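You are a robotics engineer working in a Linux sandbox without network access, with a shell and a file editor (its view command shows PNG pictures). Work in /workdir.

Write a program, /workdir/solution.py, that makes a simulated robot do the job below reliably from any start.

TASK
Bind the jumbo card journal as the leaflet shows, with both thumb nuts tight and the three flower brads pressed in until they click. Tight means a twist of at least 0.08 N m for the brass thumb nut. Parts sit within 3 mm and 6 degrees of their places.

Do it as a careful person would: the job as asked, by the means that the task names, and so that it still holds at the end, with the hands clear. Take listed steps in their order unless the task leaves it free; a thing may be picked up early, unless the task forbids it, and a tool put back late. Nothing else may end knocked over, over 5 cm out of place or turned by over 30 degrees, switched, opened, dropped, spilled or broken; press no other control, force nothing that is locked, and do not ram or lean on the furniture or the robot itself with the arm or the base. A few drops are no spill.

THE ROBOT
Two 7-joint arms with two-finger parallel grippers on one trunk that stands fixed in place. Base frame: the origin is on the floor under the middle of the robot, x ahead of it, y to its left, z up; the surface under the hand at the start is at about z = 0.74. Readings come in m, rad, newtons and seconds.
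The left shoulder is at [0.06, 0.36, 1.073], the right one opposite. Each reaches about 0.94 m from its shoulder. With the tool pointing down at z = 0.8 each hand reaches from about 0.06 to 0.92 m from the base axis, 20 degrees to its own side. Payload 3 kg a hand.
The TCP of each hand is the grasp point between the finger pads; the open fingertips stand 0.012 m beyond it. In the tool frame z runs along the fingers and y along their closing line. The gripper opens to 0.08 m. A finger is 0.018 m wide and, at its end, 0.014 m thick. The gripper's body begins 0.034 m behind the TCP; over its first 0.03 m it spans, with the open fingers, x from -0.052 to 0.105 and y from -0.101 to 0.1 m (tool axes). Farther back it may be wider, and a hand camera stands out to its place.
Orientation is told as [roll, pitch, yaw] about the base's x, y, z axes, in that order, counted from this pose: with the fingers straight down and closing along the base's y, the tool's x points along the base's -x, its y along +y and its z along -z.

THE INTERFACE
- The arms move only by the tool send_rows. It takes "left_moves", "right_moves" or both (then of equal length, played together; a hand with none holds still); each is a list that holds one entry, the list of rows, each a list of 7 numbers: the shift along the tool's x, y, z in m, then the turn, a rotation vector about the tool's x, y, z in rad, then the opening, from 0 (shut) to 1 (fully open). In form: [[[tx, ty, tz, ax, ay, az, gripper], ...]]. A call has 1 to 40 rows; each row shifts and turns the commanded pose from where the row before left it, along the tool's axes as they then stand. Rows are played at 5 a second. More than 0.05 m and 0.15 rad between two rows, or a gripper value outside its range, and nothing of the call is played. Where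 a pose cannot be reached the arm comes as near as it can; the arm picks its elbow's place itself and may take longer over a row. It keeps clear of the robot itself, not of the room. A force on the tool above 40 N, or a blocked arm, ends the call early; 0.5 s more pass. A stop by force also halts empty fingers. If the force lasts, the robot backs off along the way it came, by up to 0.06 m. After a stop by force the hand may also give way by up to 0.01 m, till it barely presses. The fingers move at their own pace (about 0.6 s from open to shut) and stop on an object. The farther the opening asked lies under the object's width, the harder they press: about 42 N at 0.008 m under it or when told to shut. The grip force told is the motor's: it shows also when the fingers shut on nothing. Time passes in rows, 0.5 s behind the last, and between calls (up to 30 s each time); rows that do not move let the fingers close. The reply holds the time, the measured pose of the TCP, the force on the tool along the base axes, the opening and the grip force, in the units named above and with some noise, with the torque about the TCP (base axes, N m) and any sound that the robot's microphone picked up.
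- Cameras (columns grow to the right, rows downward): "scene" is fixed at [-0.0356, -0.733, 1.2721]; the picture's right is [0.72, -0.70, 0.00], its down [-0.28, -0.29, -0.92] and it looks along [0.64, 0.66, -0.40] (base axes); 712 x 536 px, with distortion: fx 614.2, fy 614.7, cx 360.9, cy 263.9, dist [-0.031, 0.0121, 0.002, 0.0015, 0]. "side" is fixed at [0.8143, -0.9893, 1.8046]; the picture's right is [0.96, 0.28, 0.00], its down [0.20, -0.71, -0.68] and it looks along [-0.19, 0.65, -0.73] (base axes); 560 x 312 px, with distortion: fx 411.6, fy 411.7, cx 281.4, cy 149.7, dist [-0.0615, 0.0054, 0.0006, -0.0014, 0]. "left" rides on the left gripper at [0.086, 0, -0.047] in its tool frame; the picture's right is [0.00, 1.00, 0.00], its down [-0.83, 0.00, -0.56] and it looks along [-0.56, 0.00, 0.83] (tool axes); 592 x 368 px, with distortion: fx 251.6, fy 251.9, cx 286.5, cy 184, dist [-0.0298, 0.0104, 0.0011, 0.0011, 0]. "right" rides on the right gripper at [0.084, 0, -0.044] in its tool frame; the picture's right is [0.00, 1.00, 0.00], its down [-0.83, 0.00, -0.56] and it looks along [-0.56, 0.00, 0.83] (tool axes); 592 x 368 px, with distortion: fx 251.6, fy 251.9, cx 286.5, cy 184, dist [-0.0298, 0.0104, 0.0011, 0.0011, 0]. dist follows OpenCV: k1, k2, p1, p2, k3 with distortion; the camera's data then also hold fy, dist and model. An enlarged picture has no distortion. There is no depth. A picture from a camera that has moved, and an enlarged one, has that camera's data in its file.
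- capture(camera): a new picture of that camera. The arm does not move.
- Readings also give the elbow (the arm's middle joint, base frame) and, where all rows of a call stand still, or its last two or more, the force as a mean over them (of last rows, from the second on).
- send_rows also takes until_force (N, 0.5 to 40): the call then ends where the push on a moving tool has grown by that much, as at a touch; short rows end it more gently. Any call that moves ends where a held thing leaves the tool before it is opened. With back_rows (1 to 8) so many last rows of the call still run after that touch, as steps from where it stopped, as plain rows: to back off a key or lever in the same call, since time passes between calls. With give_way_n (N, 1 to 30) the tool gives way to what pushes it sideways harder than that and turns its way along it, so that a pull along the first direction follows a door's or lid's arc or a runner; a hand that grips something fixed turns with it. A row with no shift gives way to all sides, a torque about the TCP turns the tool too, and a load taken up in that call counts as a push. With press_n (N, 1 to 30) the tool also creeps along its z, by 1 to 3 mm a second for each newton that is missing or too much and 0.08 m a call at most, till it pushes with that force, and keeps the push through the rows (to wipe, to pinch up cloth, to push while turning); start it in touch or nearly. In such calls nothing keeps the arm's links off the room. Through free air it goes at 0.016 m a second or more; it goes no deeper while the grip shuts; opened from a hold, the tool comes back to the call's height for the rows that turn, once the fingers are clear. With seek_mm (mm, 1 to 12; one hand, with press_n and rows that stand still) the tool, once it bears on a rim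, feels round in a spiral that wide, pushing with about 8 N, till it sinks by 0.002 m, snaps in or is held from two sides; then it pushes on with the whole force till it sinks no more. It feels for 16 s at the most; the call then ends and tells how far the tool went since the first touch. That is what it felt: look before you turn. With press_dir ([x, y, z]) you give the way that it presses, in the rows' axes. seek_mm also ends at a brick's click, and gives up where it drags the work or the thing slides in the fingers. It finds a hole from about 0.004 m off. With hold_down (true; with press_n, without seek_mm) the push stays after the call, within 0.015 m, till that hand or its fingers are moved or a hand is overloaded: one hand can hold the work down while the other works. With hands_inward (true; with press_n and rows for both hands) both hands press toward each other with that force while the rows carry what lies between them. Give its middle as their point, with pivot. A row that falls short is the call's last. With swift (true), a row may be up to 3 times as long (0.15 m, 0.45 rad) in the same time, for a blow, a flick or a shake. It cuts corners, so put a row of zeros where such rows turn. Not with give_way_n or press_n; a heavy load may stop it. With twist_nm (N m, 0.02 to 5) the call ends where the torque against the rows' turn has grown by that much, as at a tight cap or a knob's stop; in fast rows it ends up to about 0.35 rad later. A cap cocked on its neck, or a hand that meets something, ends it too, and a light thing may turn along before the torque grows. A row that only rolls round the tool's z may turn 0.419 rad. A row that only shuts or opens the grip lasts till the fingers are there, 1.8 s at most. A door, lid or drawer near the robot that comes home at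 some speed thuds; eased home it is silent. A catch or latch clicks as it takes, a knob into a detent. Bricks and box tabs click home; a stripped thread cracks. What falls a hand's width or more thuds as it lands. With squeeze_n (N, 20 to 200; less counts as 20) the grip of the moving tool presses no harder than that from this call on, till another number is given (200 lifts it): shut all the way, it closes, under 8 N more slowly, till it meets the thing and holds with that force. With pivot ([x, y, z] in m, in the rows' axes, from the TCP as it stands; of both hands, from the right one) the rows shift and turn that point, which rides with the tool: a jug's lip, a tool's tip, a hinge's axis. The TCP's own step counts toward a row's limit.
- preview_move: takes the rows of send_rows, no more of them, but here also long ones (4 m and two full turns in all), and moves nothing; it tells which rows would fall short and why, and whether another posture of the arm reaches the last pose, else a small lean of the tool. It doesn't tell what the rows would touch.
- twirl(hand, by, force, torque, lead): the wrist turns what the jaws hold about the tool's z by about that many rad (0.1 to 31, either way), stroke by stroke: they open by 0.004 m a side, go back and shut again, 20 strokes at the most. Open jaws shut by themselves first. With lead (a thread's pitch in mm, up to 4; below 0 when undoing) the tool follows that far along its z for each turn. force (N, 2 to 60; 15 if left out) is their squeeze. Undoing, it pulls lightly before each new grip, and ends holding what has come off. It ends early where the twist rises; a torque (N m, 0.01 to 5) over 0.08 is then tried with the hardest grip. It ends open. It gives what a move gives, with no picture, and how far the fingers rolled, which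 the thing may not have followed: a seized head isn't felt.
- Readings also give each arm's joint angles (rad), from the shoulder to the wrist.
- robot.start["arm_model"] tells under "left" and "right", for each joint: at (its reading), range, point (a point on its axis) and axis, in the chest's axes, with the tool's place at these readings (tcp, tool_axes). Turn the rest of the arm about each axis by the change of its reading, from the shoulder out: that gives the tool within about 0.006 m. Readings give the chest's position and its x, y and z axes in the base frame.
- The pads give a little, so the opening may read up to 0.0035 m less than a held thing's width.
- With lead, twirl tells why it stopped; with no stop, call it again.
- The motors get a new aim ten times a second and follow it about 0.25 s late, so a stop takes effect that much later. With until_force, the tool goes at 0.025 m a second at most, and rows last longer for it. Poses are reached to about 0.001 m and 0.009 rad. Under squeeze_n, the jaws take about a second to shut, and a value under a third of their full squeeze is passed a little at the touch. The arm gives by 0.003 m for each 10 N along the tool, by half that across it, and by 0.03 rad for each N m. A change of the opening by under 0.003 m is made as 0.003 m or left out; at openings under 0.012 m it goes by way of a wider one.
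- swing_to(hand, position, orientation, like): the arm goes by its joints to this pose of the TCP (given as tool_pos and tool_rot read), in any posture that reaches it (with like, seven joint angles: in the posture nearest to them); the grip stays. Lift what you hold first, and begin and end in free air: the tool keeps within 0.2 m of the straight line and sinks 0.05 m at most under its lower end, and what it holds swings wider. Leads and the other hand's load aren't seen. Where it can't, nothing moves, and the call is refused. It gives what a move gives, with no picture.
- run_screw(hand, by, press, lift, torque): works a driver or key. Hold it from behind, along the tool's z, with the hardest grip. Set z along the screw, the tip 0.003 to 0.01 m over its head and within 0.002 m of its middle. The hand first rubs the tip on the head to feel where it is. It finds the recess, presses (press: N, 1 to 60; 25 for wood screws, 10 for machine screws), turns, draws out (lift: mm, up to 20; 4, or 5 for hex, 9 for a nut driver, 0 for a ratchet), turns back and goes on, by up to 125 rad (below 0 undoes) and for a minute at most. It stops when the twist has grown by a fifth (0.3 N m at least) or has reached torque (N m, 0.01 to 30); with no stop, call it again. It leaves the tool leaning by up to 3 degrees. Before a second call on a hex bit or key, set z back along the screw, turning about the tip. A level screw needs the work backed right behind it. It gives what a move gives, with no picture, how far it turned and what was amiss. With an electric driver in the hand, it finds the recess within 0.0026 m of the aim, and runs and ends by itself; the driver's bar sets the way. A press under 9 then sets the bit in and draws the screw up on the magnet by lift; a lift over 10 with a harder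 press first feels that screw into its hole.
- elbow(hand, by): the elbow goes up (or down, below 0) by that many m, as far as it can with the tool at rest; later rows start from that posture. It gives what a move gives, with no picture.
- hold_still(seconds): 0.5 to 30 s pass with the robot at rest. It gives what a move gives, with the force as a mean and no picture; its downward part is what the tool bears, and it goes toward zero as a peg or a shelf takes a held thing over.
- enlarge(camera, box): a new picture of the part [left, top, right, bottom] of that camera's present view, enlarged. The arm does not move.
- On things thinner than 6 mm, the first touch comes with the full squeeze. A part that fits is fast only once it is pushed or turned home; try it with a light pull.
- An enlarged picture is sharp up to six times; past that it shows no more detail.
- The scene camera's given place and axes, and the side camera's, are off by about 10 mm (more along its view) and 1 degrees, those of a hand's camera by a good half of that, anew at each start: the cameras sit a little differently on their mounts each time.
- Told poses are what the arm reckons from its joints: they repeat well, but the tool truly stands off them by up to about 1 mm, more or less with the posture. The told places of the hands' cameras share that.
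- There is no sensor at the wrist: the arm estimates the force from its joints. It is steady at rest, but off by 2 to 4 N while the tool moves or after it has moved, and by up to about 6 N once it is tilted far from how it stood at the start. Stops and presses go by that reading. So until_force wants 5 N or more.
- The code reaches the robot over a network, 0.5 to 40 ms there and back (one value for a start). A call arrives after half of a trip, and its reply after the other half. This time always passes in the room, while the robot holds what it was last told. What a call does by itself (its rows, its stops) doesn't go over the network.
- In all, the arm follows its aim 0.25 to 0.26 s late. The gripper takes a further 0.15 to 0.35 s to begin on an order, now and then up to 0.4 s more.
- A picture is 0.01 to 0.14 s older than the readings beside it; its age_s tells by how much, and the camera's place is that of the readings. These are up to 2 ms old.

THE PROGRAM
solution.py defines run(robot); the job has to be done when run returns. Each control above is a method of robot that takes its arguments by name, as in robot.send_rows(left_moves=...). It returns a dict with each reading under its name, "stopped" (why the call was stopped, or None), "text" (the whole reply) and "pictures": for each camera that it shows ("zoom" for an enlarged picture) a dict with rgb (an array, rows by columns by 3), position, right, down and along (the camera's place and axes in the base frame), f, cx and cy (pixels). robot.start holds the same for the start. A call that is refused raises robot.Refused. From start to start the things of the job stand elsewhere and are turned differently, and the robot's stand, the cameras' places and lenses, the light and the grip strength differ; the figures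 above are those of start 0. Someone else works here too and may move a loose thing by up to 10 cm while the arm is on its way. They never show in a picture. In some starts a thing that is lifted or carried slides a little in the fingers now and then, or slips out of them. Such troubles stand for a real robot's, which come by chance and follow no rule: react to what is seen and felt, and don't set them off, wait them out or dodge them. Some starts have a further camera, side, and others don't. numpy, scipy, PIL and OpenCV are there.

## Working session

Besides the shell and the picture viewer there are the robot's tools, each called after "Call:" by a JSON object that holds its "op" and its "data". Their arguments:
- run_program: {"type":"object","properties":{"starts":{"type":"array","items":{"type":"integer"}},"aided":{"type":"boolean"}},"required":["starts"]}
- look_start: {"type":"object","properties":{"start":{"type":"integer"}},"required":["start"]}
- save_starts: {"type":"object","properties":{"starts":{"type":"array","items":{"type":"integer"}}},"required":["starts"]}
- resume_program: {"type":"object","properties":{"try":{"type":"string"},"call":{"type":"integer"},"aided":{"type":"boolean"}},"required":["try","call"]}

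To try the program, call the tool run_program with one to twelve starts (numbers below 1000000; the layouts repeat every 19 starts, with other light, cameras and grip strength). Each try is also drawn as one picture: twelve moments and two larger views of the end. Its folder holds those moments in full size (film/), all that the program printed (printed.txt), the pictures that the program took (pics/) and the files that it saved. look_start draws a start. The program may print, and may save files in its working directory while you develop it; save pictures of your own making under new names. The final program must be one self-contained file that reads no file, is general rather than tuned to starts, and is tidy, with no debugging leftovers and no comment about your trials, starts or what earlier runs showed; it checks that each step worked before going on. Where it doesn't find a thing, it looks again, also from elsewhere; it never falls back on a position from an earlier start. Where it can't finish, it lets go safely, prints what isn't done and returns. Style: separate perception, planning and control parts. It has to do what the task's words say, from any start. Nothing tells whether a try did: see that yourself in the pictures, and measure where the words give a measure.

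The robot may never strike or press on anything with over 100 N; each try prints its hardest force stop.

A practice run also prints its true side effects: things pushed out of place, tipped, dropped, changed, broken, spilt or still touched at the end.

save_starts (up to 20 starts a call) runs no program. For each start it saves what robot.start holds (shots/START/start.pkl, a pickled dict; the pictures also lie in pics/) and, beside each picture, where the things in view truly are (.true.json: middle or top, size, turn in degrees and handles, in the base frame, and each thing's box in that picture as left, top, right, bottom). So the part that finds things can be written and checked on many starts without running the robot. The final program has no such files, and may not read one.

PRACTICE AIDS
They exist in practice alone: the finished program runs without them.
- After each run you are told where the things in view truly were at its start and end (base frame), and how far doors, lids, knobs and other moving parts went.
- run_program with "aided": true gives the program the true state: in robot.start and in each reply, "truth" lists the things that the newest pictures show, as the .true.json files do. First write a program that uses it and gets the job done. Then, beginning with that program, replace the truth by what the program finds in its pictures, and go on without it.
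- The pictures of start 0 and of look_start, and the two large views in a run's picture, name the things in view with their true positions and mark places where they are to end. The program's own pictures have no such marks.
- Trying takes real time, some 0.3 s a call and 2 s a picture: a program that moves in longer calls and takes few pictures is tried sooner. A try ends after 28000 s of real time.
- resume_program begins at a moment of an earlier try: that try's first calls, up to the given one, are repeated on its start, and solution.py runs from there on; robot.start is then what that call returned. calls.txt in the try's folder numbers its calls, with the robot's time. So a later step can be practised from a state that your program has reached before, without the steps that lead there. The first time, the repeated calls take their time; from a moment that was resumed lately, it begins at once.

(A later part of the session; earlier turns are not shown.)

Call:
{"op": "run_program", "data": {"starts": [38,21,30,31,33,36,37,44,48,53,54,45], "aided": true}}

```text
start 38: the program ran to its end; ended at 707 s after 677 calls; force stops 0; side effects: none; picture: runs/016_start38/film.png
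truly, at the start (base frame, m): brown spacer bead middle [0.685, -0.13, 0.754], turned -90.0 degrees; brown spacer bead middle [0.57, -0.091, 0.754], turned -130.0 degrees; green fern page middle [0.549, 0.11, 0.753], turned -78.0 degrees; white spacer bead middle [0.685, -0.214, 0.754], turned -90.0 degrees; white spacer bead middle [0.605, -0.029, 0.754], turned -178.0 degrees; pink aster page middle [0.787, 0.25, 0.755], turned -90.0 degrees; brown spacer bead middle [0.871, -0.413, 0.744], turned 63.0 degrees; brown spacer bead middle [0.523, -0.102, 0.744], turned 71.0 degrees; yellow daisy page middle [0.572, 0.282, 0.755], turned 83.0 degrees; white spacer bead middle [0.685, -0.172, 0.754], turned -90.0 degrees; white spacer bead middle [0.467, -0.058, 0.744], turned -45.0 degrees; blue finch page middle [0.787, 0.115, 0.755], turned -90.0 degrees; brown spacer bead middle [0.464, -0.167, 0.744], turned 93.0 degrees; brown spacer bead middle [0.487, -0.24, 0.744], turned 51.0 degrees; front cover middle [0.787, -0.18, 0.764], turned -90.0 degrees; brass thumb nut middle [0.813, -0.364, 0.757], turned 95.0 degrees
truly, at the end (base frame, m): brown spacer bead middle [0.75, 0.013, 0.757], turned -126.0 degrees; brown spacer bead middle [0.678, 0.013, 0.757], turned -70.0 degrees; green fern page middle [0.715, -0.03, 0.767], turned -90.0 degrees; white spacer bead middle [0.75, 0.013, 0.789], turned -126.0 degrees; white spacer bead middle [0.584, 0.029, 0.754], turned -177.0 degrees; pink aster page middle [0.714, -0.029, 0.777], turned -90.0 degrees; brown spacer bead middle [0.871, -0.413, 0.744], turned 63.0 degrees; brown spacer bead middle [0.75, 0.012, 0.778], turned 128.0 degrees; yellow daisy page middle [0.714, -0.029, 0.788], turned -90.0 degrees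; white spacer bead middle [0.751, 0.013, 0.767], turned -129.0 degrees; white spacer bead middle [0.679, 0.013, 0.767], turned 15.0 degrees; blue finch page middle [0.787, 0.115, 0.755], turned -90.0 degrees; brown spacer bead middle [0.679, 0.012, 0.778], turned 172.0 degrees; brown spacer bead middle [0.487, -0.24, 0.744], turned 51.0 degrees; front cover middle [0.787, -0.18, 0.764], turned -90.0 degrees; brass thumb nut middle [0.813, -0.364, 0.757], turned 95.0 degrees
Stopped (white bead: it is not found where a hand can take it). Not done: white bead, blue page, brown bead, brown bead, front cover, nut, nut, brad, brad, brad.

start 21: the program ran to its end; ended at 1172 s after 987 calls; force stops 0; side effects: none; picture: runs/016_start21/film.png
truly, at the start (base frame, m): brown spacer bead middle [0.857, -0.034, 0.754], turned -53.0 degrees; brown spacer bead middle [0.513, -0.395, 0.744], turned 79.0 degrees; green fern page middle [0.478, -0.174, 0.745], turned -152.0 degrees; white spacer bead middle [0.685, -0.264, 0.754], turned -90.0 degrees; white spacer bead middle [0.658, -0.407, 0.754], turned -8.0 degrees; pink aster page middle [0.801, 0.228, 0.755], turned -104.0 degrees; brown spacer bead middle [0.684, -0.356, 0.754], turned -73.0 degrees; brown spacer bead middle [0.552, -0.402, 0.744], turned 140.0 degrees; yellow daisy page middle [0.613, 0.219, 0.755], turned -157.0 degrees; white spacer bead middle [0.828, -0.088, 0.754], turned -33.0 degrees; white spacer bead middle [0.521, 0.095, 0.744], turned 110.0 degrees; blue finch page middle [0.794, 0.082, 0.755], turned -179.0 degrees; brown spacer bead middle [0.61, -0.298, 0.754], turned 170.0 degrees; brown spacer bead middle [0.606, -0.056, 0.754], turned 96.0 degrees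; front cover middle [0.787, -0.23, 0.764], turned -90.0 degrees; brass thumb nut middle [0.818, -0.419, 0.757], turned -9.0 degrees
truly, at the end (base frame, m): brown spacer bead middle [0.68, -0.036, 0.799], turned -174.0 degrees; brown spacer bead middle [0.751, -0.037, 0.799], turned 51.0 degrees; green fern page middle [0.715, -0.079, 0.767], turned -90.0 degrees; white spacer bead middle [0.751, -0.036, 0.767], turned -107.0 degrees; white spacer bead middle [0.751, -0.037, 0.788], turned -24.0 degrees; pink aster page middle [0.715, -0.079, 0.777], turned -90.0 degrees; brown spacer bead middle [0.751, -0.037, 0.778], turned -84.0 degrees; brown spacer bead middle [0.679, -0.037, 0.778], turned 170.0 degrees; yellow daisy page middle [0.715, -0.079, 0.787], turned -91.0 degrees; white spacer bead middle [0.679, -0.036, 0.788], turned -36.0 degrees; white spacer bead middle [0.679, -0.036, 0.767], turned 48.0 degrees; blue finch page middle [0.715, -0.079, 0.798], turned -91.0 degrees; brown spacer bead middle [0.679, -0.036, 0.757], turned 154.0 degrees; brown spacer bead middle [0.751, -0.036, 0.757], turned 46.0 degrees; front cover middle [0.715, -0.08, 0.809], turned -90.0 degrees; brass thumb nut middle [0.679, -0.037, 0.814], turned -24.0 degrees
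The journal is bound: both nuts are tight and the three brads have clicked.

start 30: the program ran to its end; ended at 1286 s after 1069 calls; force stops 0; side effects: none; picture: runs/016_start30/film.png
truly, at the start (base frame, m): brown spacer bead middle [0.608, -0.12, 0.754], turned -80.0 degrees; brown spacer bead middle [0.454, -0.261, 0.744], turned -110.0 degrees; green fern page middle [0.593, 0.115, 0.755], turned -90.0 degrees; white spacer bead middle [0.803, -0.058, 0.754], turned 80.0 degrees; white spacer bead middle [0.474, 0.079, 0.744], turned 95.0 degrees; pink aster page middle [0.707, 0.338, 0.755], turned 172.0 degrees; brown spacer bead middle [0.825, -0.385, 0.744], turned 36.0 degrees; brown spacer bead middle [0.422, -0.135, 0.744], turned 86.0 degrees; yellow daisy page middle [0.498, 0.272, 0.754], turned 144.0 degrees; white spacer bead middle [0.754, -0.004, 0.754], turned 171.0 degrees; white spacer bead middle [0.518, 0.01, 0.754], turned -115.0 degrees; blue finch page middle [0.746, 0.172, 0.755], turned 177.0 degrees; brown spacer bead middle [0.579, 0.004, 0.754], turned 95.0 degrees; brown spacer bead middle [0.381, -0.246, 0.744], turned -74.0 degrees; front cover middle [0.737, -0.18, 0.764], turned -90.0 degrees; brass thumb nut middle [0.712, -0.359, 0.757], turned 93.0 degrees
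truly, at the end (base frame, m): brown spacer bead middle [0.701, 0.014, 0.757], turned -52.0 degrees; green fern page middle [0.665, -0.029, 0.767], turned -90.0 degrees; white spacer bead middle [0.63, 0.014, 0.788], turned 80.0 degrees; white spacer bead middle [0.629, 0.014, 0.767], turned 138.0 degrees; pink aster page middle [0.665, -0.029, 0.777], turned -90.0 degrees; brown spacer bead middle [0.63, 0.014, 0.799], turned 65.0 degrees; yellow daisy page middle [0.665, -0.029, 0.787], turned -90.0 degrees; white spacer bead middle [0.702, 0.014, 0.788], turned -54.0 degrees; white spacer bead middle [0.701, 0.014, 0.767], turned -176.0 degrees; blue finch page middle [0.665, -0.029, 0.798], turned -90.0 degrees; brown spacer bead middle [0.63, 0.014, 0.778], turned 111.0 degrees; front cover middle [0.666, -0.029, 0.809], turned -90.0 degrees; brass thumb nut middle [0.629, 0.013, 0.814], turned 79.0 degrees; brass thumb nut middle [0.701, 0.013, 0.814], turned -70.0 degrees; flower brad middle [0.625, -0.015, 0.806], turned 126.0 degrees; flower brad middle [0.625, -0.04, 0.806], turned 71.0 degrees
The journal is bound: both nuts are tight and the three brads have clicked.

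start 31: the program ran to its end; ended at 671 s after 660 calls; force stops 0; side effects: none; picture: runs/016_start31/film.png
truly, at the start (base frame, m): brown spacer bead middle [0.685, -0.03, 0.754], turned -90.0 degrees; brown spacer bead middle [0.469, -0.058, 0.744], turned 161.0 degrees; green fern page middle [0.566, 0.17, 0.755], turned 85.0 degrees; white spacer bead middle [0.67, -0.069, 0.754], turned 85.0 degrees; white spacer bead middle [0.592, 0.089, 0.754], turned 79.0 degrees; pink aster page middle [0.842, 0.385, 0.755], turned -72.0 degrees; brown spacer bead middle [0.805, -0.165, 0.754], turned -100.0 degrees; brown spacer bead middle [0.572, -0.09, 0.754], turned -180.0 degrees; yellow daisy page middle [0.597, 0.358, 0.755], turned 110.0 degrees; white spacer bead middle [0.806, 0.066, 0.754], turned 65.0 degrees; white spacer bead middle [0.646, 0.262, 0.754], turned -96.0 degrees; blue finch page middle [0.787, 0.215, 0.755], turned -90.0 degrees; brown spacer bead middle [0.652, -0.32, 0.744], turned 21.0 degrees; brown spacer bead middle [0.465, 0.042, 0.744], turned 151.0 degrees; front cover middle [0.787, -0.08, 0.764], turned -90.0 degrees; brass thumb nut middle [0.863, -0.264, 0.757], turned -57.0 degrees
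truly, at the end (base frame, m): brown spacer bead middle [0.751, 0.112, 0.757], turned -55.0 degrees; brown spacer bead middle [0.679, 0.112, 0.778], turned -145.0 degrees; green fern page middle [0.716, 0.07, 0.767], turned -90.0 degrees; white spacer bead middle [0.696, -0.137, 0.754], turned 84.0 degrees; white spacer bead middle [0.751, 0.112, 0.767], turned 93.0 degrees; pink aster page middle [0.715, 0.07, 0.777], turned -90.0 degrees; brown spacer bead middle [0.805, -0.165, 0.754], turned -100.0 degrees; brown spacer bead middle [0.751, 0.112, 0.778], turned -120.0 degrees; yellow daisy page middle [0.715, 0.069, 0.788], turned -90.0 degrees; white spacer bead middle [0.751, 0.113, 0.788], turned 36.0 degrees; white spacer bead middle [0.679, 0.112, 0.767], turned -65.0 degrees; blue finch page middle [0.787, 0.215, 0.755], turned -90.0 degrees; brown spacer bead middle [0.652, -0.32, 0.744], turned 21.0 degrees; brown spacer bead middle [0.678, 0.111, 0.757], turned -145.0 degrees; front cover middle [0.787, -0.08, 0.764], turned -90.0 degrees; brass thumb nut middle [0.863, -0.264, 0.757], turned -57.0 degrees
Stopped (white bead: it is not found where a hand can take it). Not done: white bead, blue page, brown bead, brown bead, front cover, nut, nut, brad, brad, brad.

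start 33: the program ran to its end; ended at 1250 s after 1085 calls; force stops 0; side effects: none; picture: runs/016_start33/film.png
truly, at the start (base frame, m): brown spacer bead middle [0.863, -0.064, 0.754], turned 115.0 degrees; brown spacer bead middle [0.512, -0.034, 0.744], turned -78.0 degrees; green fern page middle [0.643, 0.115, 0.755], turned -90.0 degrees; white spacer bead middle [0.837, -0.012, 0.754], turned 2.0 degrees; white spacer bead middle [0.466, -0.217, 0.744], turned -148.0 degrees; pink aster page middle [0.856, 0.321, 0.755], turned -85.0 degrees; brown spacer bead middle [0.788, -0.324, 0.754], turned -173.0 degrees; brown spacer bead middle [0.61, -0.223, 0.754], turned 104.0 degrees; yellow daisy page middle [0.55, 0.289, 0.754], turned -55.0 degrees; white spacer bead middle [0.818, -0.043, 0.754], turned -176.0 degrees; white spacer bead middle [0.511, -0.087, 0.744], turned 28.0 degrees; blue finch page middle [0.787, 0.115, 0.755], turned -90.0 degrees; brown spacer bead middle [0.521, -0.175, 0.744], turned 149.0 degrees; brown spacer bead middle [0.388, -0.152, 0.744], turned 38.0 degrees; front cover middle [0.787, -0.18, 0.764], turned -90.0 degrees; brass thumb nut middle [0.695, -0.398, 0.757], turned -108.0 degrees
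truly, at the end (base frame, m): brown spacer bead middle [0.68, 0.013, 0.799], turned 11.0 degrees; brown spacer bead middle [0.751, 0.012, 0.757], turned -27.0 degrees; green fern page middle [0.716, -0.03, 0.767], turned -90.0 degrees; white spacer bead middle [0.679, 0.013, 0.788], turned -115.0 degrees; white spacer bead middle [0.679, 0.013, 0.767], turned -73.0 degrees; pink aster page middle [0.715, -0.03, 0.777], turned -90.0 degrees; brown spacer bead middle [0.751, 0.013, 0.799], turned 172.0 degrees; brown spacer bead middle [0.68, 0.013, 0.757], turned 74.0 degrees; yellow daisy page middle [0.715, -0.03, 0.787], turned -90.0 degrees; white spacer bead middle [0.751, 0.013, 0.788], turned 123.0 degrees; white spacer bead middle [0.751, 0.012, 0.767], turned 86.0 degrees; blue finch page middle [0.715, -0.03, 0.798], turned -90.0 degrees; brown spacer bead middle [0.751, 0.013, 0.778], turned -145.0 degrees; brown spacer bead middle [0.679, 0.012, 0.778], turned 113.0 degrees; front cover middle [0.714, -0.031, 0.809], turned -90.0 degrees; brass thumb nut middle [0.679, 0.013, 0.814], turned -128.0 degrees
The journal is bound: both nuts are tight and the three brads have clicked.

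start 36: the program ran to its end; ended at 1174 s after 979 calls; force stops 0; side effects: none; picture: runs/016_start36/film.png
truly, at the start (base frame, m): brown spacer bead middle [0.802, 0.022, 0.754], turned 3.0 degrees; brown spacer bead middle [0.529, 0.033, 0.754], turned 163.0 degrees; green fern page middle [0.543, 0.213, 0.755], turned -84.0 degrees; white spacer bead middle [0.632, -0.067, 0.754], turned 149.0 degrees; white spacer bead middle [0.603, -0.276, 0.754], turned 133.0 degrees; pink aster page middle [0.746, 0.322, 0.755], turned 171.0 degrees; brown spacer bead middle [0.673, -0.212, 0.754], turned -36.0 degrees; brown spacer bead middle [0.475, 0.024, 0.744], turned -130.0 degrees; yellow daisy page middle [0.524, 0.369, 0.755], turned 46.0 degrees; white spacer bead middle [0.763, -0.02, 0.754], turned 65.0 degrees; white spacer bead middle [0.517, -0.105, 0.754], turned 176.0 degrees; blue finch page middle [0.737, 0.165, 0.755], turned -90.0 degrees; brown spacer bead middle [0.579, -0.232, 0.754], turned 35.0 degrees; brown spacer bead middle [0.452, -0.016, 0.744], turned 79.0 degrees; front cover middle [0.737, -0.13, 0.764], turned -90.0 degrees; brass thumb nut middle [0.631, -0.208, 0.757], turned -1.0 degrees
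truly, at the end (base frame, m): brown spacer bead middle [0.63, 0.063, 0.799], turned 170.0 degrees; brown spacer bead middle [0.702, 0.064, 0.757], turned 117.0 degrees; green fern page middle [0.667, 0.021, 0.767], turned -89.0 degrees; white spacer bead middle [0.701, 0.063, 0.767], turned -166.0 degrees; white spacer bead middle [0.702, 0.063, 0.788], turned 118.0 degrees; pink aster page middle [0.666, 0.021, 0.777], turned -90.0 degrees; brown spacer bead middle [0.63, 0.063, 0.778], turned -51.0 degrees; brown spacer bead middle [0.629, 0.063, 0.757], turned -86.0 degrees; yellow daisy page middle [0.667, 0.021, 0.787], turned -89.0 degrees; white spacer bead middle [0.63, 0.063, 0.788], turned 95.0 degrees; white spacer bead middle [0.63, 0.063, 0.767], turned -123.0 degrees; blue finch page middle [0.666, 0.021, 0.798], turned -90.0 degrees; brown spacer bead middle [0.702, 0.063, 0.799], turned 52.0 degrees; brown spacer bead middle [0.702, 0.063, 0.778], turned 139.0 degrees; front cover middle [0.665, 0.02, 0.809], turned -90.0 degrees; brass thumb nut middle [0.701, 0.063, 0.814], turned -39.0 degrees
The journal is bound: both nuts are tight and the three brads have clicked.

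start 37: the program ran to its end; ended at 853 s after 725 calls; force stops 0; side effects: none; picture: runs/016_start37/film.png
truly, at the start (base frame, m): brown spacer bead middle [0.839, -0.104, 0.754], turned -83.0 degrees; brown spacer bead middle [0.603, -0.217, 0.754], turned -3.0 degrees; green fern page middle [0.643, 0.115, 0.755], turned -90.0 degrees; white spacer bead middle [0.81, -0.041, 0.754], turned -38.0 degrees; white spacer bead middle [0.599, -0.043, 0.754], turned -48.0 degrees; pink aster page middle [0.823, 0.282, 0.755], turned -164.0 degrees; brown spacer bead middle [0.824, -0.373, 0.754], turned 53.0 degrees; brown spacer bead middle [0.555, 0.183, 0.744], turned 125.0 degrees; yellow daisy page middle [0.59, 0.314, 0.755], turned -90.0 degrees; white spacer bead middle [0.702, -0.202, 0.754], turned -2.0 degrees; white spacer bead middle [0.457, -0.168, 0.744], turned -125.0 degrees; blue finch page middle [0.787, 0.115, 0.755], turned -90.0 degrees; brown spacer bead middle [0.627, -0.28, 0.754], turned -104.0 degrees; brown spacer bead middle [0.516, -0.186, 0.744], turned -64.0 degrees; front cover middle [0.787, -0.18, 0.764], turned -90.0 degrees; brass thumb nut middle [0.706, -0.275, 0.757], turned 172.0 degrees
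truly, at the end (base frame, m): brown spacer bead middle [0.839, -0.104, 0.754], turned -83.0 degrees; brown spacer bead middle [0.679, 0.012, 0.757], turned -35.0 degrees; green fern page middle [0.716, -0.03, 0.767], turned -90.0 degrees; white spacer bead middle [0.679, 0.012, 0.788], turned 157.0 degrees; white spacer bead middle [0.751, 0.012, 0.767], turned 11.0 degrees; pink aster page middle [0.715, -0.03, 0.777], turned -90.0 degrees; brown spacer bead middle [0.752, 0.013, 0.799], turned 53.0 degrees; brown spacer bead middle [0.751, 0.013, 0.757], turned 94.0 degrees; yellow daisy page middle [0.715, -0.03, 0.788], turned -90.0 degrees; white spacer bead middle [0.679, 0.012, 0.767], turned 6.0 degrees; white spacer bead middle [0.751, 0.012, 0.788], turned -51.0 degrees; blue finch page middle [0.715, -0.031, 0.798], turned -90.0 degrees; brown spacer bead middle [0.68, 0.013, 0.778], turned -104.0 degrees; brown spacer bead middle [0.751, 0.012, 0.778], turned -6.0 degrees; front cover middle [0.787, -0.18, 0.764], turned -90.0 degrees; brass thumb nut middle [0.706, -0.275, 0.757], turned 172.0 degrees
Stopped (brown bead: it is not found where a hand can take it). Not done: brown bead, front cover, nut, nut, brad, brad, brad.

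start 44: the program ran to its end; ended at 1359 s after 1114 calls; force stops 0; side effects: none; picture: runs/016_start44/film.png
truly, at the start (base frame, m): brown spacer bead middle [0.764, -0.153, 0.754], turned -34.0 degrees; brown spacer bead middle [0.503, -0.159, 0.744], turned -126.0 degrees; green fern page middle [0.593, 0.065, 0.755], turned -90.0 degrees; white spacer bead middle [0.758, -0.09, 0.754], turned -125.0 degrees; white spacer bead middle [0.476, -0.095, 0.744], turned -21.0 degrees; pink aster page middle [0.785, 0.257, 0.755], turned 60.0 degrees; brown spacer bead middle [0.67, -0.341, 0.754], turned 137.0 degrees; brown spacer bead middle [0.383, -0.242, 0.744], turned 25.0 degrees; yellow daisy page middle [0.53, 0.224, 0.755], turned -97.0 degrees; white spacer bead middle [0.773, -0.033, 0.754], turned -112.0 degrees; white spacer bead middle [0.505, -0.404, 0.744], turned 139.0 degrees; blue finch page middle [0.737, 0.065, 0.755], turned -90.0 degrees; brown spacer bead middle [0.44, -0.193, 0.744], turned -31.0 degrees; brown spacer bead middle [0.556, -0.066, 0.754], turned -70.0 degrees; front cover middle [0.737, -0.23, 0.764], turned -90.0 degrees; brass thumb nut middle [0.758, -0.479, 0.747], turned -168.0 degrees
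truly, at the end (base frame, m): brown spacer bead middle [0.702, -0.036, 0.757], turned -65.0 degrees; brown spacer bead middle [0.702, -0.036, 0.778], turned -94.0 degrees; green fern page middle [0.666, -0.079, 0.767], turned -90.0 degrees; white spacer bead middle [0.63, -0.036, 0.767], turned 176.0 degrees; white spacer bead middle [0.702, -0.036, 0.788], turned -67.0 degrees; pink aster page middle [0.666, -0.079, 0.777], turned -90.0 degrees; brown spacer bead middle [0.701, -0.037, 0.799], turned 122.0 degrees; brown spacer bead middle [0.63, -0.036, 0.799], turned -21.0 degrees; yellow daisy page middle [0.666, -0.079, 0.787], turned -90.0 degrees; white spacer bead middle [0.702, -0.036, 0.767], turned -126.0 degrees; white spacer bead middle [0.63, -0.036, 0.788], turned 170.0 degrees; blue finch page middle [0.666, -0.079, 0.798], turned -90.0 degrees; brown spacer bead middle [0.63, -0.036, 0.778], turned -80.0 degrees; brown spacer bead middle [0.63, -0.037, 0.757], turned -115.0 degrees; front cover middle [0.665, -0.079, 0.809], turned -89.0 degrees; brass thumb nut middle [0.629, -0.037, 0.814], turned 175.0 degrees
The journal is bound: both nuts are tight and the three brads have clicked.

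start 48: the program ran to its end; ended at 1296 s after 1078 calls; force stops 0; side effects: none; picture: runs/016_start48/film.png
truly, at the start (base frame, m): brown spacer bead middle [0.796, 0.082, 0.754], turned 112.0 degrees; brown spacer bead middle [0.501, 0.01, 0.744], turned -53.0 degrees; green fern page middle [0.593, 0.165, 0.755], turned -90.0 degrees; white spacer bead middle [0.635, -0.164, 0.754], turned -90.0 degrees; white spacer bead middle [0.366, -0.224, 0.744], turned -77.0 degrees; pink aster page middle [0.741, 0.328, 0.755], turned 91.0 degrees; brown spacer bead middle [0.673, -0.305, 0.754], turned 36.0 degrees; brown spacer bead middle [0.594, -0.14, 0.754], turned 2.0 degrees; yellow daisy page middle [0.566, 0.317, 0.755], turned 102.0 degrees; white spacer bead middle [0.766, 0.026, 0.754], turned 96.0 degrees; white spacer bead middle [0.408, 0.032, 0.744], turned -113.0 degrees; blue finch page middle [0.737, 0.165, 0.755], turned -90.0 degrees; brown spacer bead middle [0.548, -0.177, 0.754], turned 107.0 degrees; brown spacer bead middle [0.553, 0.008, 0.754], turned 169.0 degrees; front cover middle [0.737, -0.13, 0.764], turned -90.0 degrees; brass thumb nut middle [0.84, -0.243, 0.747], turned 70.0 degrees
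truly, at the end (base frame, m): brown spacer bead middle [0.701, 0.062, 0.757], turned 112.0 degrees; brown spacer bead middle [0.701, 0.062, 0.778], turned -20.0 degrees; green fern page middle [0.666, 0.02, 0.767], turned -90.0 degrees; white spacer bead middle [0.701, 0.062, 0.788], turned -125.0 degrees; white spacer bead middle [0.629, 0.062, 0.788], turned -91.0 degrees; pink aster page middle [0.666, 0.02, 0.777], turned -89.0 degrees; brown spacer bead middle [0.63, 0.062, 0.799], turned 36.0 degrees; brown spacer bead middle [0.629, 0.062, 0.778], turned 62.0 degrees; yellow daisy page middle [0.665, 0.02, 0.787], turned -90.0 degrees; white spacer bead middle [0.701, 0.062, 0.767], turned 128.0 degrees; white spacer bead middle [0.629, 0.062, 0.767], turned -52.0 degrees; blue finch page middle [0.665, 0.02, 0.798], turned -89.0 degrees; brown spacer bead middle [0.701, 0.063, 0.799], turned 79.0 degrees; brown spacer bead middle [0.629, 0.062, 0.757], turned -143.0 degrees; front cover middle [0.666, 0.02, 0.809], turned -90.0 degrees; brass thumb nut middle [0.629, 0.062, 0.814], turned -61.0 degrees
The journal is bound: both nuts are tight and the three brads have clicked.

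start 53: the program ran to its end; ended at 1396 s after 1133 calls; force stops 0; side effects: none; picture: runs/016_start53/film.png
truly, at the start (base frame, m): brown spacer bead middle [0.735, -0.03, 0.754], turned -90.0 degrees; brown spacer bead middle [0.623, -0.329, 0.744], turned -43.0 degrees; green fern page middle [0.693, 0.215, 0.755], turned -90.0 degrees; white spacer bead middle [0.735, -0.114, 0.754], turned -90.0 degrees; white spacer bead middle [0.691, -0.21, 0.754], turned 22.0 degrees; pink aster page middle [0.923, 0.386, 0.754], turned -19.0 degrees; brown spacer bead middle [0.899, -0.2, 0.754], turned -48.0 degrees; brown spacer bead middle [0.579, 0.095, 0.744], turned -69.0 degrees; yellow daisy page middle [0.682, 0.407, 0.755], turned -4.0 degrees; white spacer bead middle [0.892, 0.137, 0.754], turned -101.0 degrees; white spacer bead middle [0.527, -0.002, 0.744], turned -164.0 degrees; blue finch page middle [0.837, 0.215, 0.755], turned -90.0 degrees; brown spacer bead middle [0.576, -0.02, 0.744], turned 138.0 degrees; brown spacer bead middle [0.452, -0.113, 0.744], turned 36.0 degrees; front cover middle [0.837, -0.08, 0.764], turned -90.0 degrees; brass thumb nut middle [0.846, -0.171, 0.757], turned 163.0 degrees
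truly, at the end (base frame, m): brown spacer bead middle [0.802, 0.113, 0.757], turned -61.0 degrees; green fern page middle [0.766, 0.07, 0.767], turned -89.0 degrees; white spacer bead middle [0.729, 0.112, 0.767], turned -128.0 degrees; white spacer bead middle [0.802, 0.112, 0.788], turned 37.0 degrees; pink aster page middle [0.766, 0.071, 0.777], turned -89.0 degrees; brown spacer bead middle [0.73, 0.112, 0.799], turned -21.0 degrees; brown spacer bead middle [0.729, 0.112, 0.757], turned -24.0 degrees; yellow daisy page middle [0.766, 0.07, 0.787], turned -90.0 degrees; white spacer bead middle [0.73, 0.112, 0.788], turned -113.0 degrees; white spacer bead middle [0.802, 0.112, 0.767], turned -126.0 degrees; blue finch page middle [0.766, 0.07, 0.798], turned -89.0 degrees; brown spacer bead middle [0.801, 0.112, 0.778], turned -169.0 degrees; brown spacer bead middle [0.73, 0.112, 0.778], turned 113.0 degrees; front cover middle [0.764, 0.071, 0.809], turned -91.0 degrees; brass thumb nut middle [0.802, 0.113, 0.814], turned -99.0 degrees; brass thumb nut middle [0.73, 0.112, 0.814], turned 114.0 degrees
The journal is bound: both nuts are tight and the three brads have clicked.

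start 54: the program ran to its end; ended at 750 s after 695 calls; force stops 0; side effects: none; picture: runs/016_start54/film.png
truly, at the start (base frame, m): brown spacer bead middle [0.821, 0.19, 0.754], turned -41.0 degrees; brown spacer bead middle [0.499, 0.125, 0.744], turned 88.0 degrees; green fern page middle [0.557, 0.292, 0.754], turned 18.0 degrees; white spacer bead middle [0.685, -0.064, 0.754], turned -90.0 degrees; white spacer bead middle [0.554, 0.041, 0.747], turned 92.0 degrees; pink aster page middle [0.847, 0.457, 0.755], turned 16.0 degrees; brown spacer bead middle [0.86, -0.244, 0.754], turned -166.0 degrees; brown spacer bead middle [0.554, 0.184, 0.747], turned 88.0 degrees; yellow daisy page middle [0.637, 0.486, 0.755], turned 7.0 degrees; white spacer bead middle [0.861, 0.09, 0.754], turned 157.0 degrees; white spacer bead middle [0.518, -0.012, 0.744], turned -85.0 degrees; blue finch page middle [0.787, 0.265, 0.755], turned -90.0 degrees; brown spacer bead middle [0.635, -0.261, 0.744], turned -49.0 degrees; brown spacer bead middle [0.624, 0.168, 0.754], turned 63.0 degrees; front cover middle [0.787, -0.03, 0.764], turned -90.0 degrees; brass thumb nut middle [0.806, -0.164, 0.757], turned 141.0 degrees
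truly, at the end (base frame, m): brown spacer bead middle [0.752, 0.162, 0.778], turned -37.0 degrees; brown spacer bead middle [0.751, 0.162, 0.757], turned 140.0 degrees; green fern page middle [0.716, 0.12, 0.767], turned -90.0 degrees; white spacer bead middle [0.751, 0.162, 0.767], turned -15.0 degrees; white spacer bead middle [0.631, 0.12, 0.754], turned -53.0 degrees; pink aster page middle [0.716, 0.12, 0.777], turned -90.0 degrees; brown spacer bead middle [0.86, -0.244, 0.754], turned -166.0 degrees; brown spacer bead middle [0.554, 0.184, 0.747], turned 88.0 degrees; yellow daisy page middle [0.716, 0.119, 0.788], turned -90.0 degrees; white spacer bead middle [0.751, 0.162, 0.788], turned -68.0 degrees; white spacer bead middle [0.68, 0.163, 0.767], turned -26.0 degrees; blue finch page middle [0.787, 0.265, 0.755], turned -90.0 degrees; brown spacer bead middle [0.679, 0.162, 0.757], turned 33.0 degrees; front cover middle [0.787, -0.03, 0.764], turned -90.0 degrees; brass thumb nut middle [0.806, -0.164, 0.757], turned 141.0 degrees; brass thumb nut middle [0.879, -0.2, 0.747], turned -159.0 degrees
Stopped (white bead: it is not found where a hand can take it). Not done: white bead, blue page, brown bead, brown bead, front cover, nut, nut, brad, brad, brad.

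start 45: the program ran to its end; ended at 2085 s after 1991 calls; force stops 1, the hardest at 40 N; side effects: none; picture: runs/016_start45/film.png
truly, at the start (base frame, m): brown spacer bead middle [0.813, -0.111, 0.754], turned 55.0 degrees; brown spacer bead middle [0.446, -0.404, 0.744], turned 1.0 degrees; green fern page middle [0.631, 0.06, 0.755], turned -173.0 degrees; white spacer bead middle [0.833, -0.044, 0.754], turned 92.0 degrees; white spacer bead middle [0.397, -0.3, 0.744], turned -142.0 degrees; pink aster page middle [0.856, 0.235, 0.755], turned -150.0 degrees; brown spacer bead middle [0.83, -0.314, 0.754], turned -15.0 degrees; brown spacer bead middle [0.554, -0.082, 0.744], turned -40.0 degrees; yellow daisy page middle [0.578, 0.244, 0.755], turned 21.0 degrees; white spacer bead middle [0.854, -0.126, 0.754], turned 20.0 degrees; white spacer bead middle [0.494, 0.031, 0.744], turned -130.0 degrees; blue finch page middle [0.787, 0.065, 0.755], turned -90.0 degrees; brown spacer bead middle [0.568, -0.463, 0.744], turned 136.0 degrees; brown spacer bead middle [0.477, -0.04, 0.744], turned -163.0 degrees; front cover middle [0.787, -0.23, 0.764], turned -90.0 degrees; brass thumb nut middle [0.876, -0.369, 0.749], turned 165.0 degrees
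truly, at the end (base frame, m): brown spacer bead middle [0.751, -0.037, 0.757], turned 70.0 degrees; brown spacer bead middle [0.68, -0.037, 0.799], turned 39.0 degrees; green fern page middle [0.716, -0.079, 0.767], turned -90.0 degrees; white spacer bead middle [0.68, -0.036, 0.788], turned -79.0 degrees; white spacer bead middle [0.68, -0.037, 0.767], turned -141.0 degrees; pink aster page middle [0.716, -0.08, 0.777], turned -90.0 degrees; brown spacer bead middle [0.679, -0.037, 0.778], turned -37.0 degrees; brown spacer bead middle [0.679, -0.037, 0.757], turned -9.0 degrees; yellow daisy page middle [0.716, -0.08, 0.787], turned -90.0 degrees; white spacer bead middle [0.752, -0.037, 0.788], turned 32.0 degrees; white spacer bead middle [0.752, -0.037, 0.767], turned -174.0 degrees; blue finch page middle [0.716, -0.079, 0.798], turned -90.0 degrees; brown spacer bead middle [0.752, -0.037, 0.799], turned 37.0 degrees; brown spacer bead middle [0.751, -0.037, 0.778], turned 113.0 degrees; front cover middle [0.715, -0.08, 0.809], turned -90.0 degrees; brass thumb nut middle [0.679, -0.037, 0.814], turned -39.0 degrees
The journal is bound: both nuts are tight and the three brads have clicked.
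```

```bash
cd /workdir; for s in 38 31 37 54; do echo == $s; tail -n 14 runs/016_start$s/log.txt | cut -c1-150; done
```

```text
== 38
  mark [0.5, -0.46, 0.94] s0.82/192 @617
  below [0.6, 0.07, -0.15] s1.00/86 @620
  shut 13.3 [0.56, -0.13, 0.62]
  inhand [1.02, -0.01, 8.47] d [1.02, -0.01, 0.22] [0.2, 0.4, -0.0] s1.00/54 @626
  inhand [0.98, -0.03, 8.5] d [-0.04, -0.02, 0.03] [-0.1, -0.1, 0.0] s1.00/54 @628
  lower True [-0.08, 0.47, -0.37] [0.1, 0.3, 1.2] gap 13.3
  inhand [0.6, -0.04, 8.72] d [-0.37, -0.02, 0.22] [-0.1, 0.2, 0.0] s0.96/54 @630
  lower True [0.22, 0.47, 0.23] [0.7, 0.1, 2.3] gap 13.3
  seat [-0.04, 0.18, 0.64] z 790.0 0.5 s0.95/79 @634
STEP 10 white bead @634 t674 w13.5
SURVEY @634 t674 w13.5
 card blue page [0.786, 0.114, 0.752] 0 0.3 s0.97/522 @671
 card front cover [0.787, -0.181, 0.76] 0 0.1 s0.83/376 @671
END @677 t707 w14.2
== 31
  mark [0.08, -0.57, -0.08] s0.89/216 @602
  below [0.07, -0.19, 0.01] s0.76/23 @605
  shut 13.3 [0.2, -0.56, -0.2]
  inhand [0.33, -0.1, 8.73] d [0.33, -0.1, -0.27] [0.4, 0.5, -0.0] s0.98/52 @612
  inhand [-0.1, -0.09, 9.01] d [-0.43, 0.0, 0.28] [-0.2, -0.1, 0.0] s1.00/54 @614
  lower True [0.28, 0.22, 0.28] [0.7, 1.4, 1.0] gap 13.3
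  inhand [0.29, -0.1, 8.78] d [0.38, -0.01, -0.23] [0.1, 0.2, -0.0] s0.94/53 @616
  lower True [0.18, 0.12, 0.08] [-3.7, -0.5, 1.5] gap 13.3
  seat [0.2, 0.38, 0.03] z 788.3 0.7 s0.96/79 @620
STEP 10 white bead @620 t642 w12.1
SURVEY @620 t642 w12.1
 card blue page [0.787, 0.215, 0.753] 0 0.3 s0.90/311 @655
 card front cover [0.787, -0.079, 0.761] 0 0.2 s0.93/650 @655
END @660 t671 w12.8
== 37
 try [0.824, -0.373, 0.754] 0.3 R final [0, -7, 30] [0, -7, 30] c1.0 @653 t756 w15.4
  mark [-0.19, 0.77, 0.02] s0.88/152 @665
  below [0.17, 0.35, -0.01] s1.00/86 @668
  shut 13.2 [0.31, 0.96, 0.19]
  inhand [0.79, 0.0, 9.28] d [0.79, 0.0, -0.47] [-0.1, 0.8, 0.0] s1.00/55 @675
  inhand [0.74, 0.0, 9.31] d [-0.04, 0.0, 0.04] [-0.1, 0.0, 0.0] s1.00/55 @677
  lower True [0.88, 0.37, -0.42] [-2.1, -0.9, 1.3] gap 13.2
  inhand [1.07, -0.03, 9.13] d [0.32, -0.04, -0.18] [0.3, 0.4, -0.0] s0.98/54 @679
  lower True [0.78, 0.57, 0.28] [-1.9, -1.0, 1.2] gap 13.2
  seat [0.56, 0.29, -0.2] z 798.7 0.7 s0.99/78 @683
STEP 13 brown bead @683 t804 w16.6
SURVEY @683 t804 w16.7
 card front cover [0.789, -0.18, 0.76] 0 0.3 s0.91/425 @719
END @725 t853 w17.7
== 54
  lower True [0.55, 0.57, 0.85] [-2.0, -2.3, 6.4] gap 13.3
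 found white bead [0.488, -0.001, 0.744] 0.1 @624
 try [0.488, -0.001, 0.744] 0.1 L final [0, 0, -90] [0, 0, -15] c0.6 @624 t673 w13.1
  mark [0.53, -0.3, 0.03] s0.91/216 @636
  below [-0.16, -0.13, 0.27] s0.98/86 @639
  shut 13.3 [0.06, -0.47, 0.46]
   # 643 send_rows {} {'stopped': 'stopped in row 11 (left hand): the held thing left the tool; the commanded pose is now the measured one'}
  MISHAP the hand was stopped on its way @643 t700 w13.6 [0.26, -0.55, 0.08] [-0.2, 1.0, 0.6] [0.543, 0.588, -0.222, 1.859, 0.197, 0.717, -0.155]
  MISHAP it slipped out of the fingers @643 t700 w13.6
 found white bead [0.659, 0.139, 0.78] 88.8 @656
SURVEY @656 t710 w13.8
 card blue page [0.787, 0.265, 0.751] 0 0.4 s0.99/249 @691
 card front cover [0.788, -0.03, 0.76] 0 0.2 s0.94/604 @691
END @695 t750 w14.7
```

```bash
cd /workdir && for s in 38 21 30 31 33 36 37 44 48 53 54 45; do echo == $s; grep -E "MISHAP|CRASH|straighten|END" runs/016_start$s/log.txt | cut -c1-190; done
```

```text
== 38
  MISHAP it no longer lies where it was seen @343 t326 w5.9
  MISHAP the hand was stopped on its way @443 t449 w8.0 [-0.46, -0.25, -0.8] [0.1, 1.2, -1.2] [-0.11, 0.634, 0.271, 1.934, -0.283, 0.616, -1.232]
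  MISHAP it slipped out of the fingers @443 t449 w8.0
END @677 t707 w14.2
== 21
  straighten [1.46, 0.61, 0.0] 0.431 @968 t1148 w45.9
END @987 t1172 w46.6
== 30
  MISHAP it slipped out of the fingers @261 t237 w4.3
  MISHAP the hand was stopped on its way @297 t282 w5.0 [-0.35, 0.22, 0.75] [-0.1, 0.8, -0.1] [0.19, 0.693, 0.625, 1.925, -0.6, 0.716, -0.19]
  MISHAP it slipped out of the fingers @297 t282 w5.0
END @1069 t1286 w48.2
== 31
END @660 t671 w12.8
== 33
  MISHAP it no longer lies where it was seen @251 t209 w3.6
  straighten [1.63, 0.99, 0.0] 0.919 @1064 t1224 w47.4
END @1085 t1250 w48.1
== 36
  straighten [1.72, 1.05, 0.0] 0.926 @959 t1150 w47.8
END @979 t1174 w48.4
== 37
END @725 t853 w17.7
== 44
  straighten [2.7, 0.18, 0.0] 1.04 @1094 t1335 w52.1
END @1114 t1359 w52.7
== 48
  MISHAP it no longer lies where it was seen @432 t452 w9.6
  straighten [-1.11, -0.91, 0.0] 0.863 @1058 t1271 w47.6
END @1078 t1296 w48.2
== 53
  MISHAP it no longer lies where it was seen @408 t395 w6.9
  straighten [1.44, -0.25, 0.0] 1.711 @1114 t1373 w55.7
END @1133 t1396 w56.2
== 54
  MISHAP the fingers met something beside it @574 t604 w11.6 [-0.33, -0.16, 2.05] [-3.7, 1.2, 6.7] [1.246, 0.808, -0.534, 2.241, 0.291, -0.159, 0.675]
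  MISHAP the fingers met something beside it @592 t628 w12.1 [0.43, 0.07, 2.33] [-1.3, -1.6, 7.9] [0.616, 0.733, 0.037, 1.92, -1.449, 0.321, 1.967]
  MISHAP the hand was stopped on its way @643 t700 w13.6 [0.26, -0.55, 0.08] [-0.2, 1.0, 0.6] [0.543, 0.588, -0.222, 1.859, 0.197, 0.717, -0.155]
  MISHAP it slipped out of the fingers @643 t700 w13.6
END @695 t750 w14.7
== 45
  MISHAP the hand was stopped on its way @784 t761 w13.0 [-0.17, -0.68, -0.3] [0.9, 0.4, 0.7] [0.312, 0.614, 0.134, 1.791, -0.11, 0.75, -0.019]
  MISHAP it slipped out of the fingers @784 t761 w13.0
  MISHAP the hand was stopped on its way @1041 t1038 w19.9 [-0.59, -0.8, 0.0] [1.7, 0.2, 0.9] [0.693, 1.042, -0.197, 1.044, 0.318, 1.018, -1.136]
  MISHAP it slipped out of the fingers @1041 t1038 w19.9
  MISHAP it slipped out of the fingers @1063 t1064 w20.3
  MISHAP the hand was stopped on its way @1092 t1099 w20.7 [0.67, -0.83, -0.18] [-0.3, 0.0, 0.9] [-0.014, 0.578, 0.227, 1.941, -0.209, 0.641, -0.656]
  MISHAP it slipped out of the fingers @1092 t1099 w20.7
  MISHAP it slipped out of the fingers @1198 t1194 w22.4
  straighten [2.4, 0.27, 0.0] 0.125 @1970 t2059 w58.4
END @1991 t2085 w58.9
```

```bash
cd /workdir && for s in 38 31 37 54; do echo == $s; grep -E "found|STEP|MISHAP|SURVEY| try" runs/016_start$s/log.txt | grep -vE "brad|nut" | cut -c1-100 | awk '{printf "%s |", $0} END{print ""}' | sed -E 's/ t[0-9]+ w[0-9.]+//g'; done
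```

```text
== 38
SURVEY @15 | found white bead [0.731, 0.214, 0.748] 75.1 @71 | found white bead [0.604, -0.029, 0.754] 0.2 @80 | found white bead [0.467, -0.059, 0.745] 0.1 @92 | found brown bead [0.571, -0.091, 0.755] 0.0 @103 | found brown bead [0.523, -0.103, 0.745] 0.1 @113 | found brown bead [0.686, -0.13, 0.755] 0.1 @122 | found brown bead [0.465, -0.168, 0.745] 0.1 @143 | found white bead [0.685, -0.172, 0.755] 0.2 @153 | found white bead [0.685, -0.214, 0.755] 0.1 @174 | found brown bead [0.487, -0.241, 0.745] 0.0 @184 | found brown bead [0.871, -0.414, 0.745] 0.1 @225 |STEP 0 brown bead @225 | try [0.686, -0.13, 0.755] 0.1 R final [0, -7, 60] [0, -7, 30] c0.8 @225 |STEP 1 brown bead @253 | try [0.571, -0.091, 0.755] 0.0 L final [0, 0, -90] [0, 0, -30] c0.4 @253 |STEP 2 green page @282 | try [0.549, 0.11, 0.749] 6.2 L final [6, 0, -78] [0, 1, -90] c1.1 @292 |STEP 3 white bead @330 | try [0.604, -0.029, 0.754] 0.2 L final [0, 0, -90] [0, 0, -30] c0.6 @330 |  MISHAP it no longer lies where it was seen @343 | found None [0.604, -0.029, 0.754] None @354 | try [0.685, -0.172, 0.755] 0.2 R final [0, -7, 60] [0, -7, 30] c0.6 @354 |STEP 4 white bead @384 | try [0.467, -0.059, 0.745] 0.1 L final [0, 0, -90] [0, 0, -30] c0.4 @384 |STEP 5 pink page @413 | try [0.786, 0.249, 0.751] 0.3 L final [0, 0, -90] [0, 0, -90] c0.7 @423 |  MISHAP the hand was stopped on its way @443 [-0.46, -0.25, -0.8] [0.1, 1.2, -1.2] [-0.11 |  MISHAP it slipped out of the fingers @443 | try [0.74, 0.255, 0.751] 0.3 L final [0, 0, -91] [0, 0, -90] c0.7 @466 |STEP 6 brown bead @504 | try [0.523, -0.103, 0.745] 0.1 L final [0, 0, -90] [0, 0, -30] c0.4 @504 |STEP 7 brown bead @532 | try [0.465, -0.168, 0.745] 0.1 L final [0, 0, -105] [0, 0, -30] c0.5 @532 |STEP 8 yellow page @559 | try [0.571, 0.281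, 0.751] 0.3 L final [0, 0, 82] [0, 0, -90] c1.2 @568 |STEP 9 white bead @604 | try [0.685, -0.214, 0.755] 0.1 R final [0, -7, 60] [0, -7, 30] c0.8 @604 |STEP 10 white bead @634 |SURVEY @634 |
== 31
SURVEY @16 | found white bead [0.646, 0.262, 0.755] 0.3 @73 | found white bead [0.592, 0.089, 0.755] 0.4 @84 | found white bead [0.806, 0.066, 0.755] 0.3 @95 | found brown bead [0.465, 0.041, 0.745] 0.2 @105 | found brown bead [0.686, -0.03, 0.754] 0.5 @116 | found brown bead [0.468, -0.057, 0.745] 0.0 @129 | found None [0.67, -0.067, 0.757] None @139 | found brown bead [0.572, -0.089, 0.755] 0.1 @149 | found brown bead [0.805, -0.164, 0.755] 0.3 @181 | found brown bead [0.652, -0.319, 0.745] 0.1 @220 | found None [0.814, 0.329, 0.758] None @232 | found None [0.727, -0.13, 0.766] None @247 | found None [0.726, -0.053, 0.767] None @256 | found None [0.728, -0.095, 0.767] None @267 | found None [0.581, 0.114, 0.757] None @281 | found white bead [0.786, 0.382, 0.749] 53.9 @290 |STEP 0 brown bead @290 | try [0.686, -0.03, 0.754] 0.5 L final [0, 0, -75] [0, 0, -30] c0.8 @290 |STEP 1 brown bead @318 | try [0.465, 0.041, 0.745] 0.2 L final [0, 0, -90] [0, 0, -30] c0.6 @318 |STEP 2 green page @344 | try [0.566, 0.17, 0.752] 0.3 L final [0, 0, -5] [0, 0, 180] c1.5 @355 |STEP 3 white bead @390 | try [0.592, 0.089, 0.755] 0.4 L final [0, 0, -45] [0, 0, -30] c0.6 @390 |STEP 4 white bead @417 | try [0.646, 0.262, 0.755] 0.3 L final [0, 0, -60] [0, 0, -30] c0.6 @417 |STEP 5 pink page @444 | try [0.842, 0.385, 0.752] 0.2 L final [0, 0, -71] [0, 0, -90] c1.5 @453 |STEP 6 brown bead @489 | try [0.572, -0.089, 0.755] 0.1 L final [0, 0, -90] [0, 0, -30] c0.6 @489 |STEP 7 brown bead @517 | try [0.468, -0.057, 0.745] 0.0 L final [0, 0, -90] [0, 0, -30] c0.6 @517 |STEP 8 yellow page @544 | try [0.598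, 0.358, 0.752] 0.2 L final [0, 0, 20] [0, 0, 180] c1.5 @554 |STEP 9 white bead @592 | try [0.806, 0.066, 0.755] 0.3 L final [0, -7, 0] [0, -7, -30] c1.4 @592 |STEP 10 white bead @620 |SURVEY @620 |
== 37
SURVEY @14 | found brown bead [0.556, 0.183, 0.745] 0.9 @69 | found white bead [0.81, -0.041, 0.755] 0.3 @89 | found white bead [0.599, -0.043, 0.755] 0.4 @101 | found brown bead [0.84, -0.104, 0.754] 0.3 @114 | found white bead [0.457, -0.169, 0.744] 0.3 @134 | found brown bead [0.516, -0.186, 0.745] 0.1 @145 | found white bead [0.702, -0.202, 0.754] 0.2 @155 | found brown bead [0.603, -0.217, 0.754] 0.2 @164 | found brown bead [0.627, -0.28, 0.754] 0.3 @195 | found brown bead [0.824, -0.373, 0.754] 0.3 @216 |STEP 0 brown bead @216 | try [0.556, 0.183, 0.745] 0.9 L final [0, 0, 0] [0, 1, -30] c0.8 @216 |STEP 1 brown bead @248 | try [0.603, -0.217, 0.754] 0.2 R final [0, 0, 60] [0, 0, 30] c0.6 @248 |STEP 2 green page @279 | try [0.644, 0.115, 0.752] 0.2 L final [0, 0, -90] [0, 0, -90] c0.7 @291 |STEP 3 white bead @327 | try [0.599, -0.043, 0.755] 0.4 L final [0, 0, -90] [0, 0, -30] c0.6 @327 |STEP 4 white bead @355 | try [0.702, -0.202, 0.754] 0.2 R final [0, 0, 15] [0, 0, 30] c0.6 @355 |STEP 5 pink page @386 | try [0.823, 0.282, 0.752] 0.2 L final [0, 0, -163] [0, 0, -90] c1.0 @398 |STEP 6 brown bead @434 | try [0.516, -0.186, 0.745] 0.1 L final [0, 0, -90] [0, 0, -30] c0.6 @434 |STEP 7 brown bead @460 | try [0.627, -0.28, 0.754] 0.3 R final [0, 0, 30] [0, 0, 30] c1.0 @460 |STEP 8 yellow page @492 | try [0.591, 0.314, 0.751] 0.2 L final [0, 0, -90] [0, 0, -90] c0.7 @505 |STEP 9 white bead @543 | try [0.457, -0.169, 0.744] 0.3 L final [0, 0, -105] [0, 0, -30] c0.6 @543 |STEP 10 white bead @571 | try [0.81, -0.041, 0.755] 0.3 R final [0, 14, -165] [0, 14, 30] c2.3 @571 |STEP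 11 blue page @601 | try [0.787, 0.115, 0.752] 0.2 L final [0, 0, -90] [0, 0, -90] c0.7 @616 |STEP 12 brown bead @653 | try [0.824, -0.373, 0.754] 0.3 R final [0, -7, 30] [0, -7, 30] c1.0 @653 |STEP 13 brown bead @683 |SURVEY @683 |
== 54
SURVEY @15 | found None [0.67, 0.43, 0.758] None @70 | found brown bead [0.821, 0.19, 0.754] 0.3 @80 | found brown bead [0.554, 0.184, 0.747] 89.6 @90 | found brown bead [0.624, 0.168, 0.754] 0.3 @102 | found brown bead [0.5, 0.125, 0.744] 0.1 @111 | found white bead [0.861, 0.09, 0.755] 0.3 @122 | found white bead [0.554, 0.041, 0.748] 88.9 @131 | found white bead [0.518, -0.012, 0.745] 0.1 @142 | found white bead [0.685, -0.064, 0.754] 0.3 @154 | found brown bead [0.86, -0.244, 0.754] 0.1 @217 | found brown bead [0.635, -0.261, 0.744] 0.5 @228 |STEP 0 brown bead @228 | try [0.5, 0.125, 0.744] 0.1 L final [0, 0, -75] [0, 0, -15] c0.6 @228 |STEP 1 brown bead @260 | try [0.624, 0.168, 0.754] 0.3 L final [0, 0, -15] [0, 0, -15] c1.2 @260 |STEP 2 green page @287 | try [0.558, 0.292, 0.751] 7.5 L final [-2, -7, 18] [0, 0, -90] c1.0 @297 |STEP 3 white bead @333 | try [0.685, -0.064, 0.754] 0.3 L final [0, 0, -90] [0, 0, -15] c0.8 @333 |STEP 4 white bead @361 | try [0.518, -0.012, 0.745] 0.1 L final [0, 0, -75] [0, 0, -15] c0.6 @361 |STEP 5 pink page @389 | try [0.847, 0.457, 0.752] 0.1 L final [0, -7, 16] [0, -7, -90] c1.5 @400 |STEP 6 brown bead @435 | try [0.821, 0.19, 0.754] 0.3 L final [0, -7, -30] [0, -7, -15] c1.3 @435 |STEP 7 brown bead @463 | try [0.635, -0.261, 0.744] 0.5 R final [0, -14, 90] [0, -13, 45] c1.9 @463 |STEP 8 yellow page @494 | try [0.637, 0.486, 0.752] 0.2 L final [0, 0, 7] [0, 0, -90] c0.8 @507 |STEP 9 white bead @543 | try [0.861, 0.09, 0.755] 0.3 L final [0, 21, 165] [0, 21, -60] c4.1 @543 |STEP 10 white bead @570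 | try [0.554, 0.041, 0.748] 88.9 L stage [0, -30, 3] [0, 48, -109] c7.2 @570 |  MISHAP the fingers met something beside it @574 [-0.33, -0.16, 2.05] [-3.7, 1.2, 6.7] [ | found white bead [0.554, 0.041, 0.747] 90.9 @585 | try [0.554, 0.041, 0.747] 90.9 R stage [0, -30, 2] [0, 48, 63] c11.7 @585 |  MISHAP the fingers met something beside it @592 [0.43, 0.07, 2.33] [-1.3, -1.6, 7.9] [0 | found white bead [0.554, 0.041, 0.747] 90.6 @603 | try [0.554, 0.041, 0.747] 90.6 R stage [0, 47, -178] [0, -32, 40] c17.4 @603 | found white bead [0.488, -0.001, 0.744] 0.1 @624 | try [0.488, -0.001, 0.744] 0.1 L final [0, 0, -90] [0, 0, -15] c0.6 @624 |  MISHAP the hand was stopped on its way @643 [0.26, -0.55, 0.08] [-0.2, 1.0, 0.6] [0.543 |  MISHAP it slipped out of the fingers @643 | found white bead [0.659, 0.139, 0.78] 88.8 @656 |SURVEY @656 |
```

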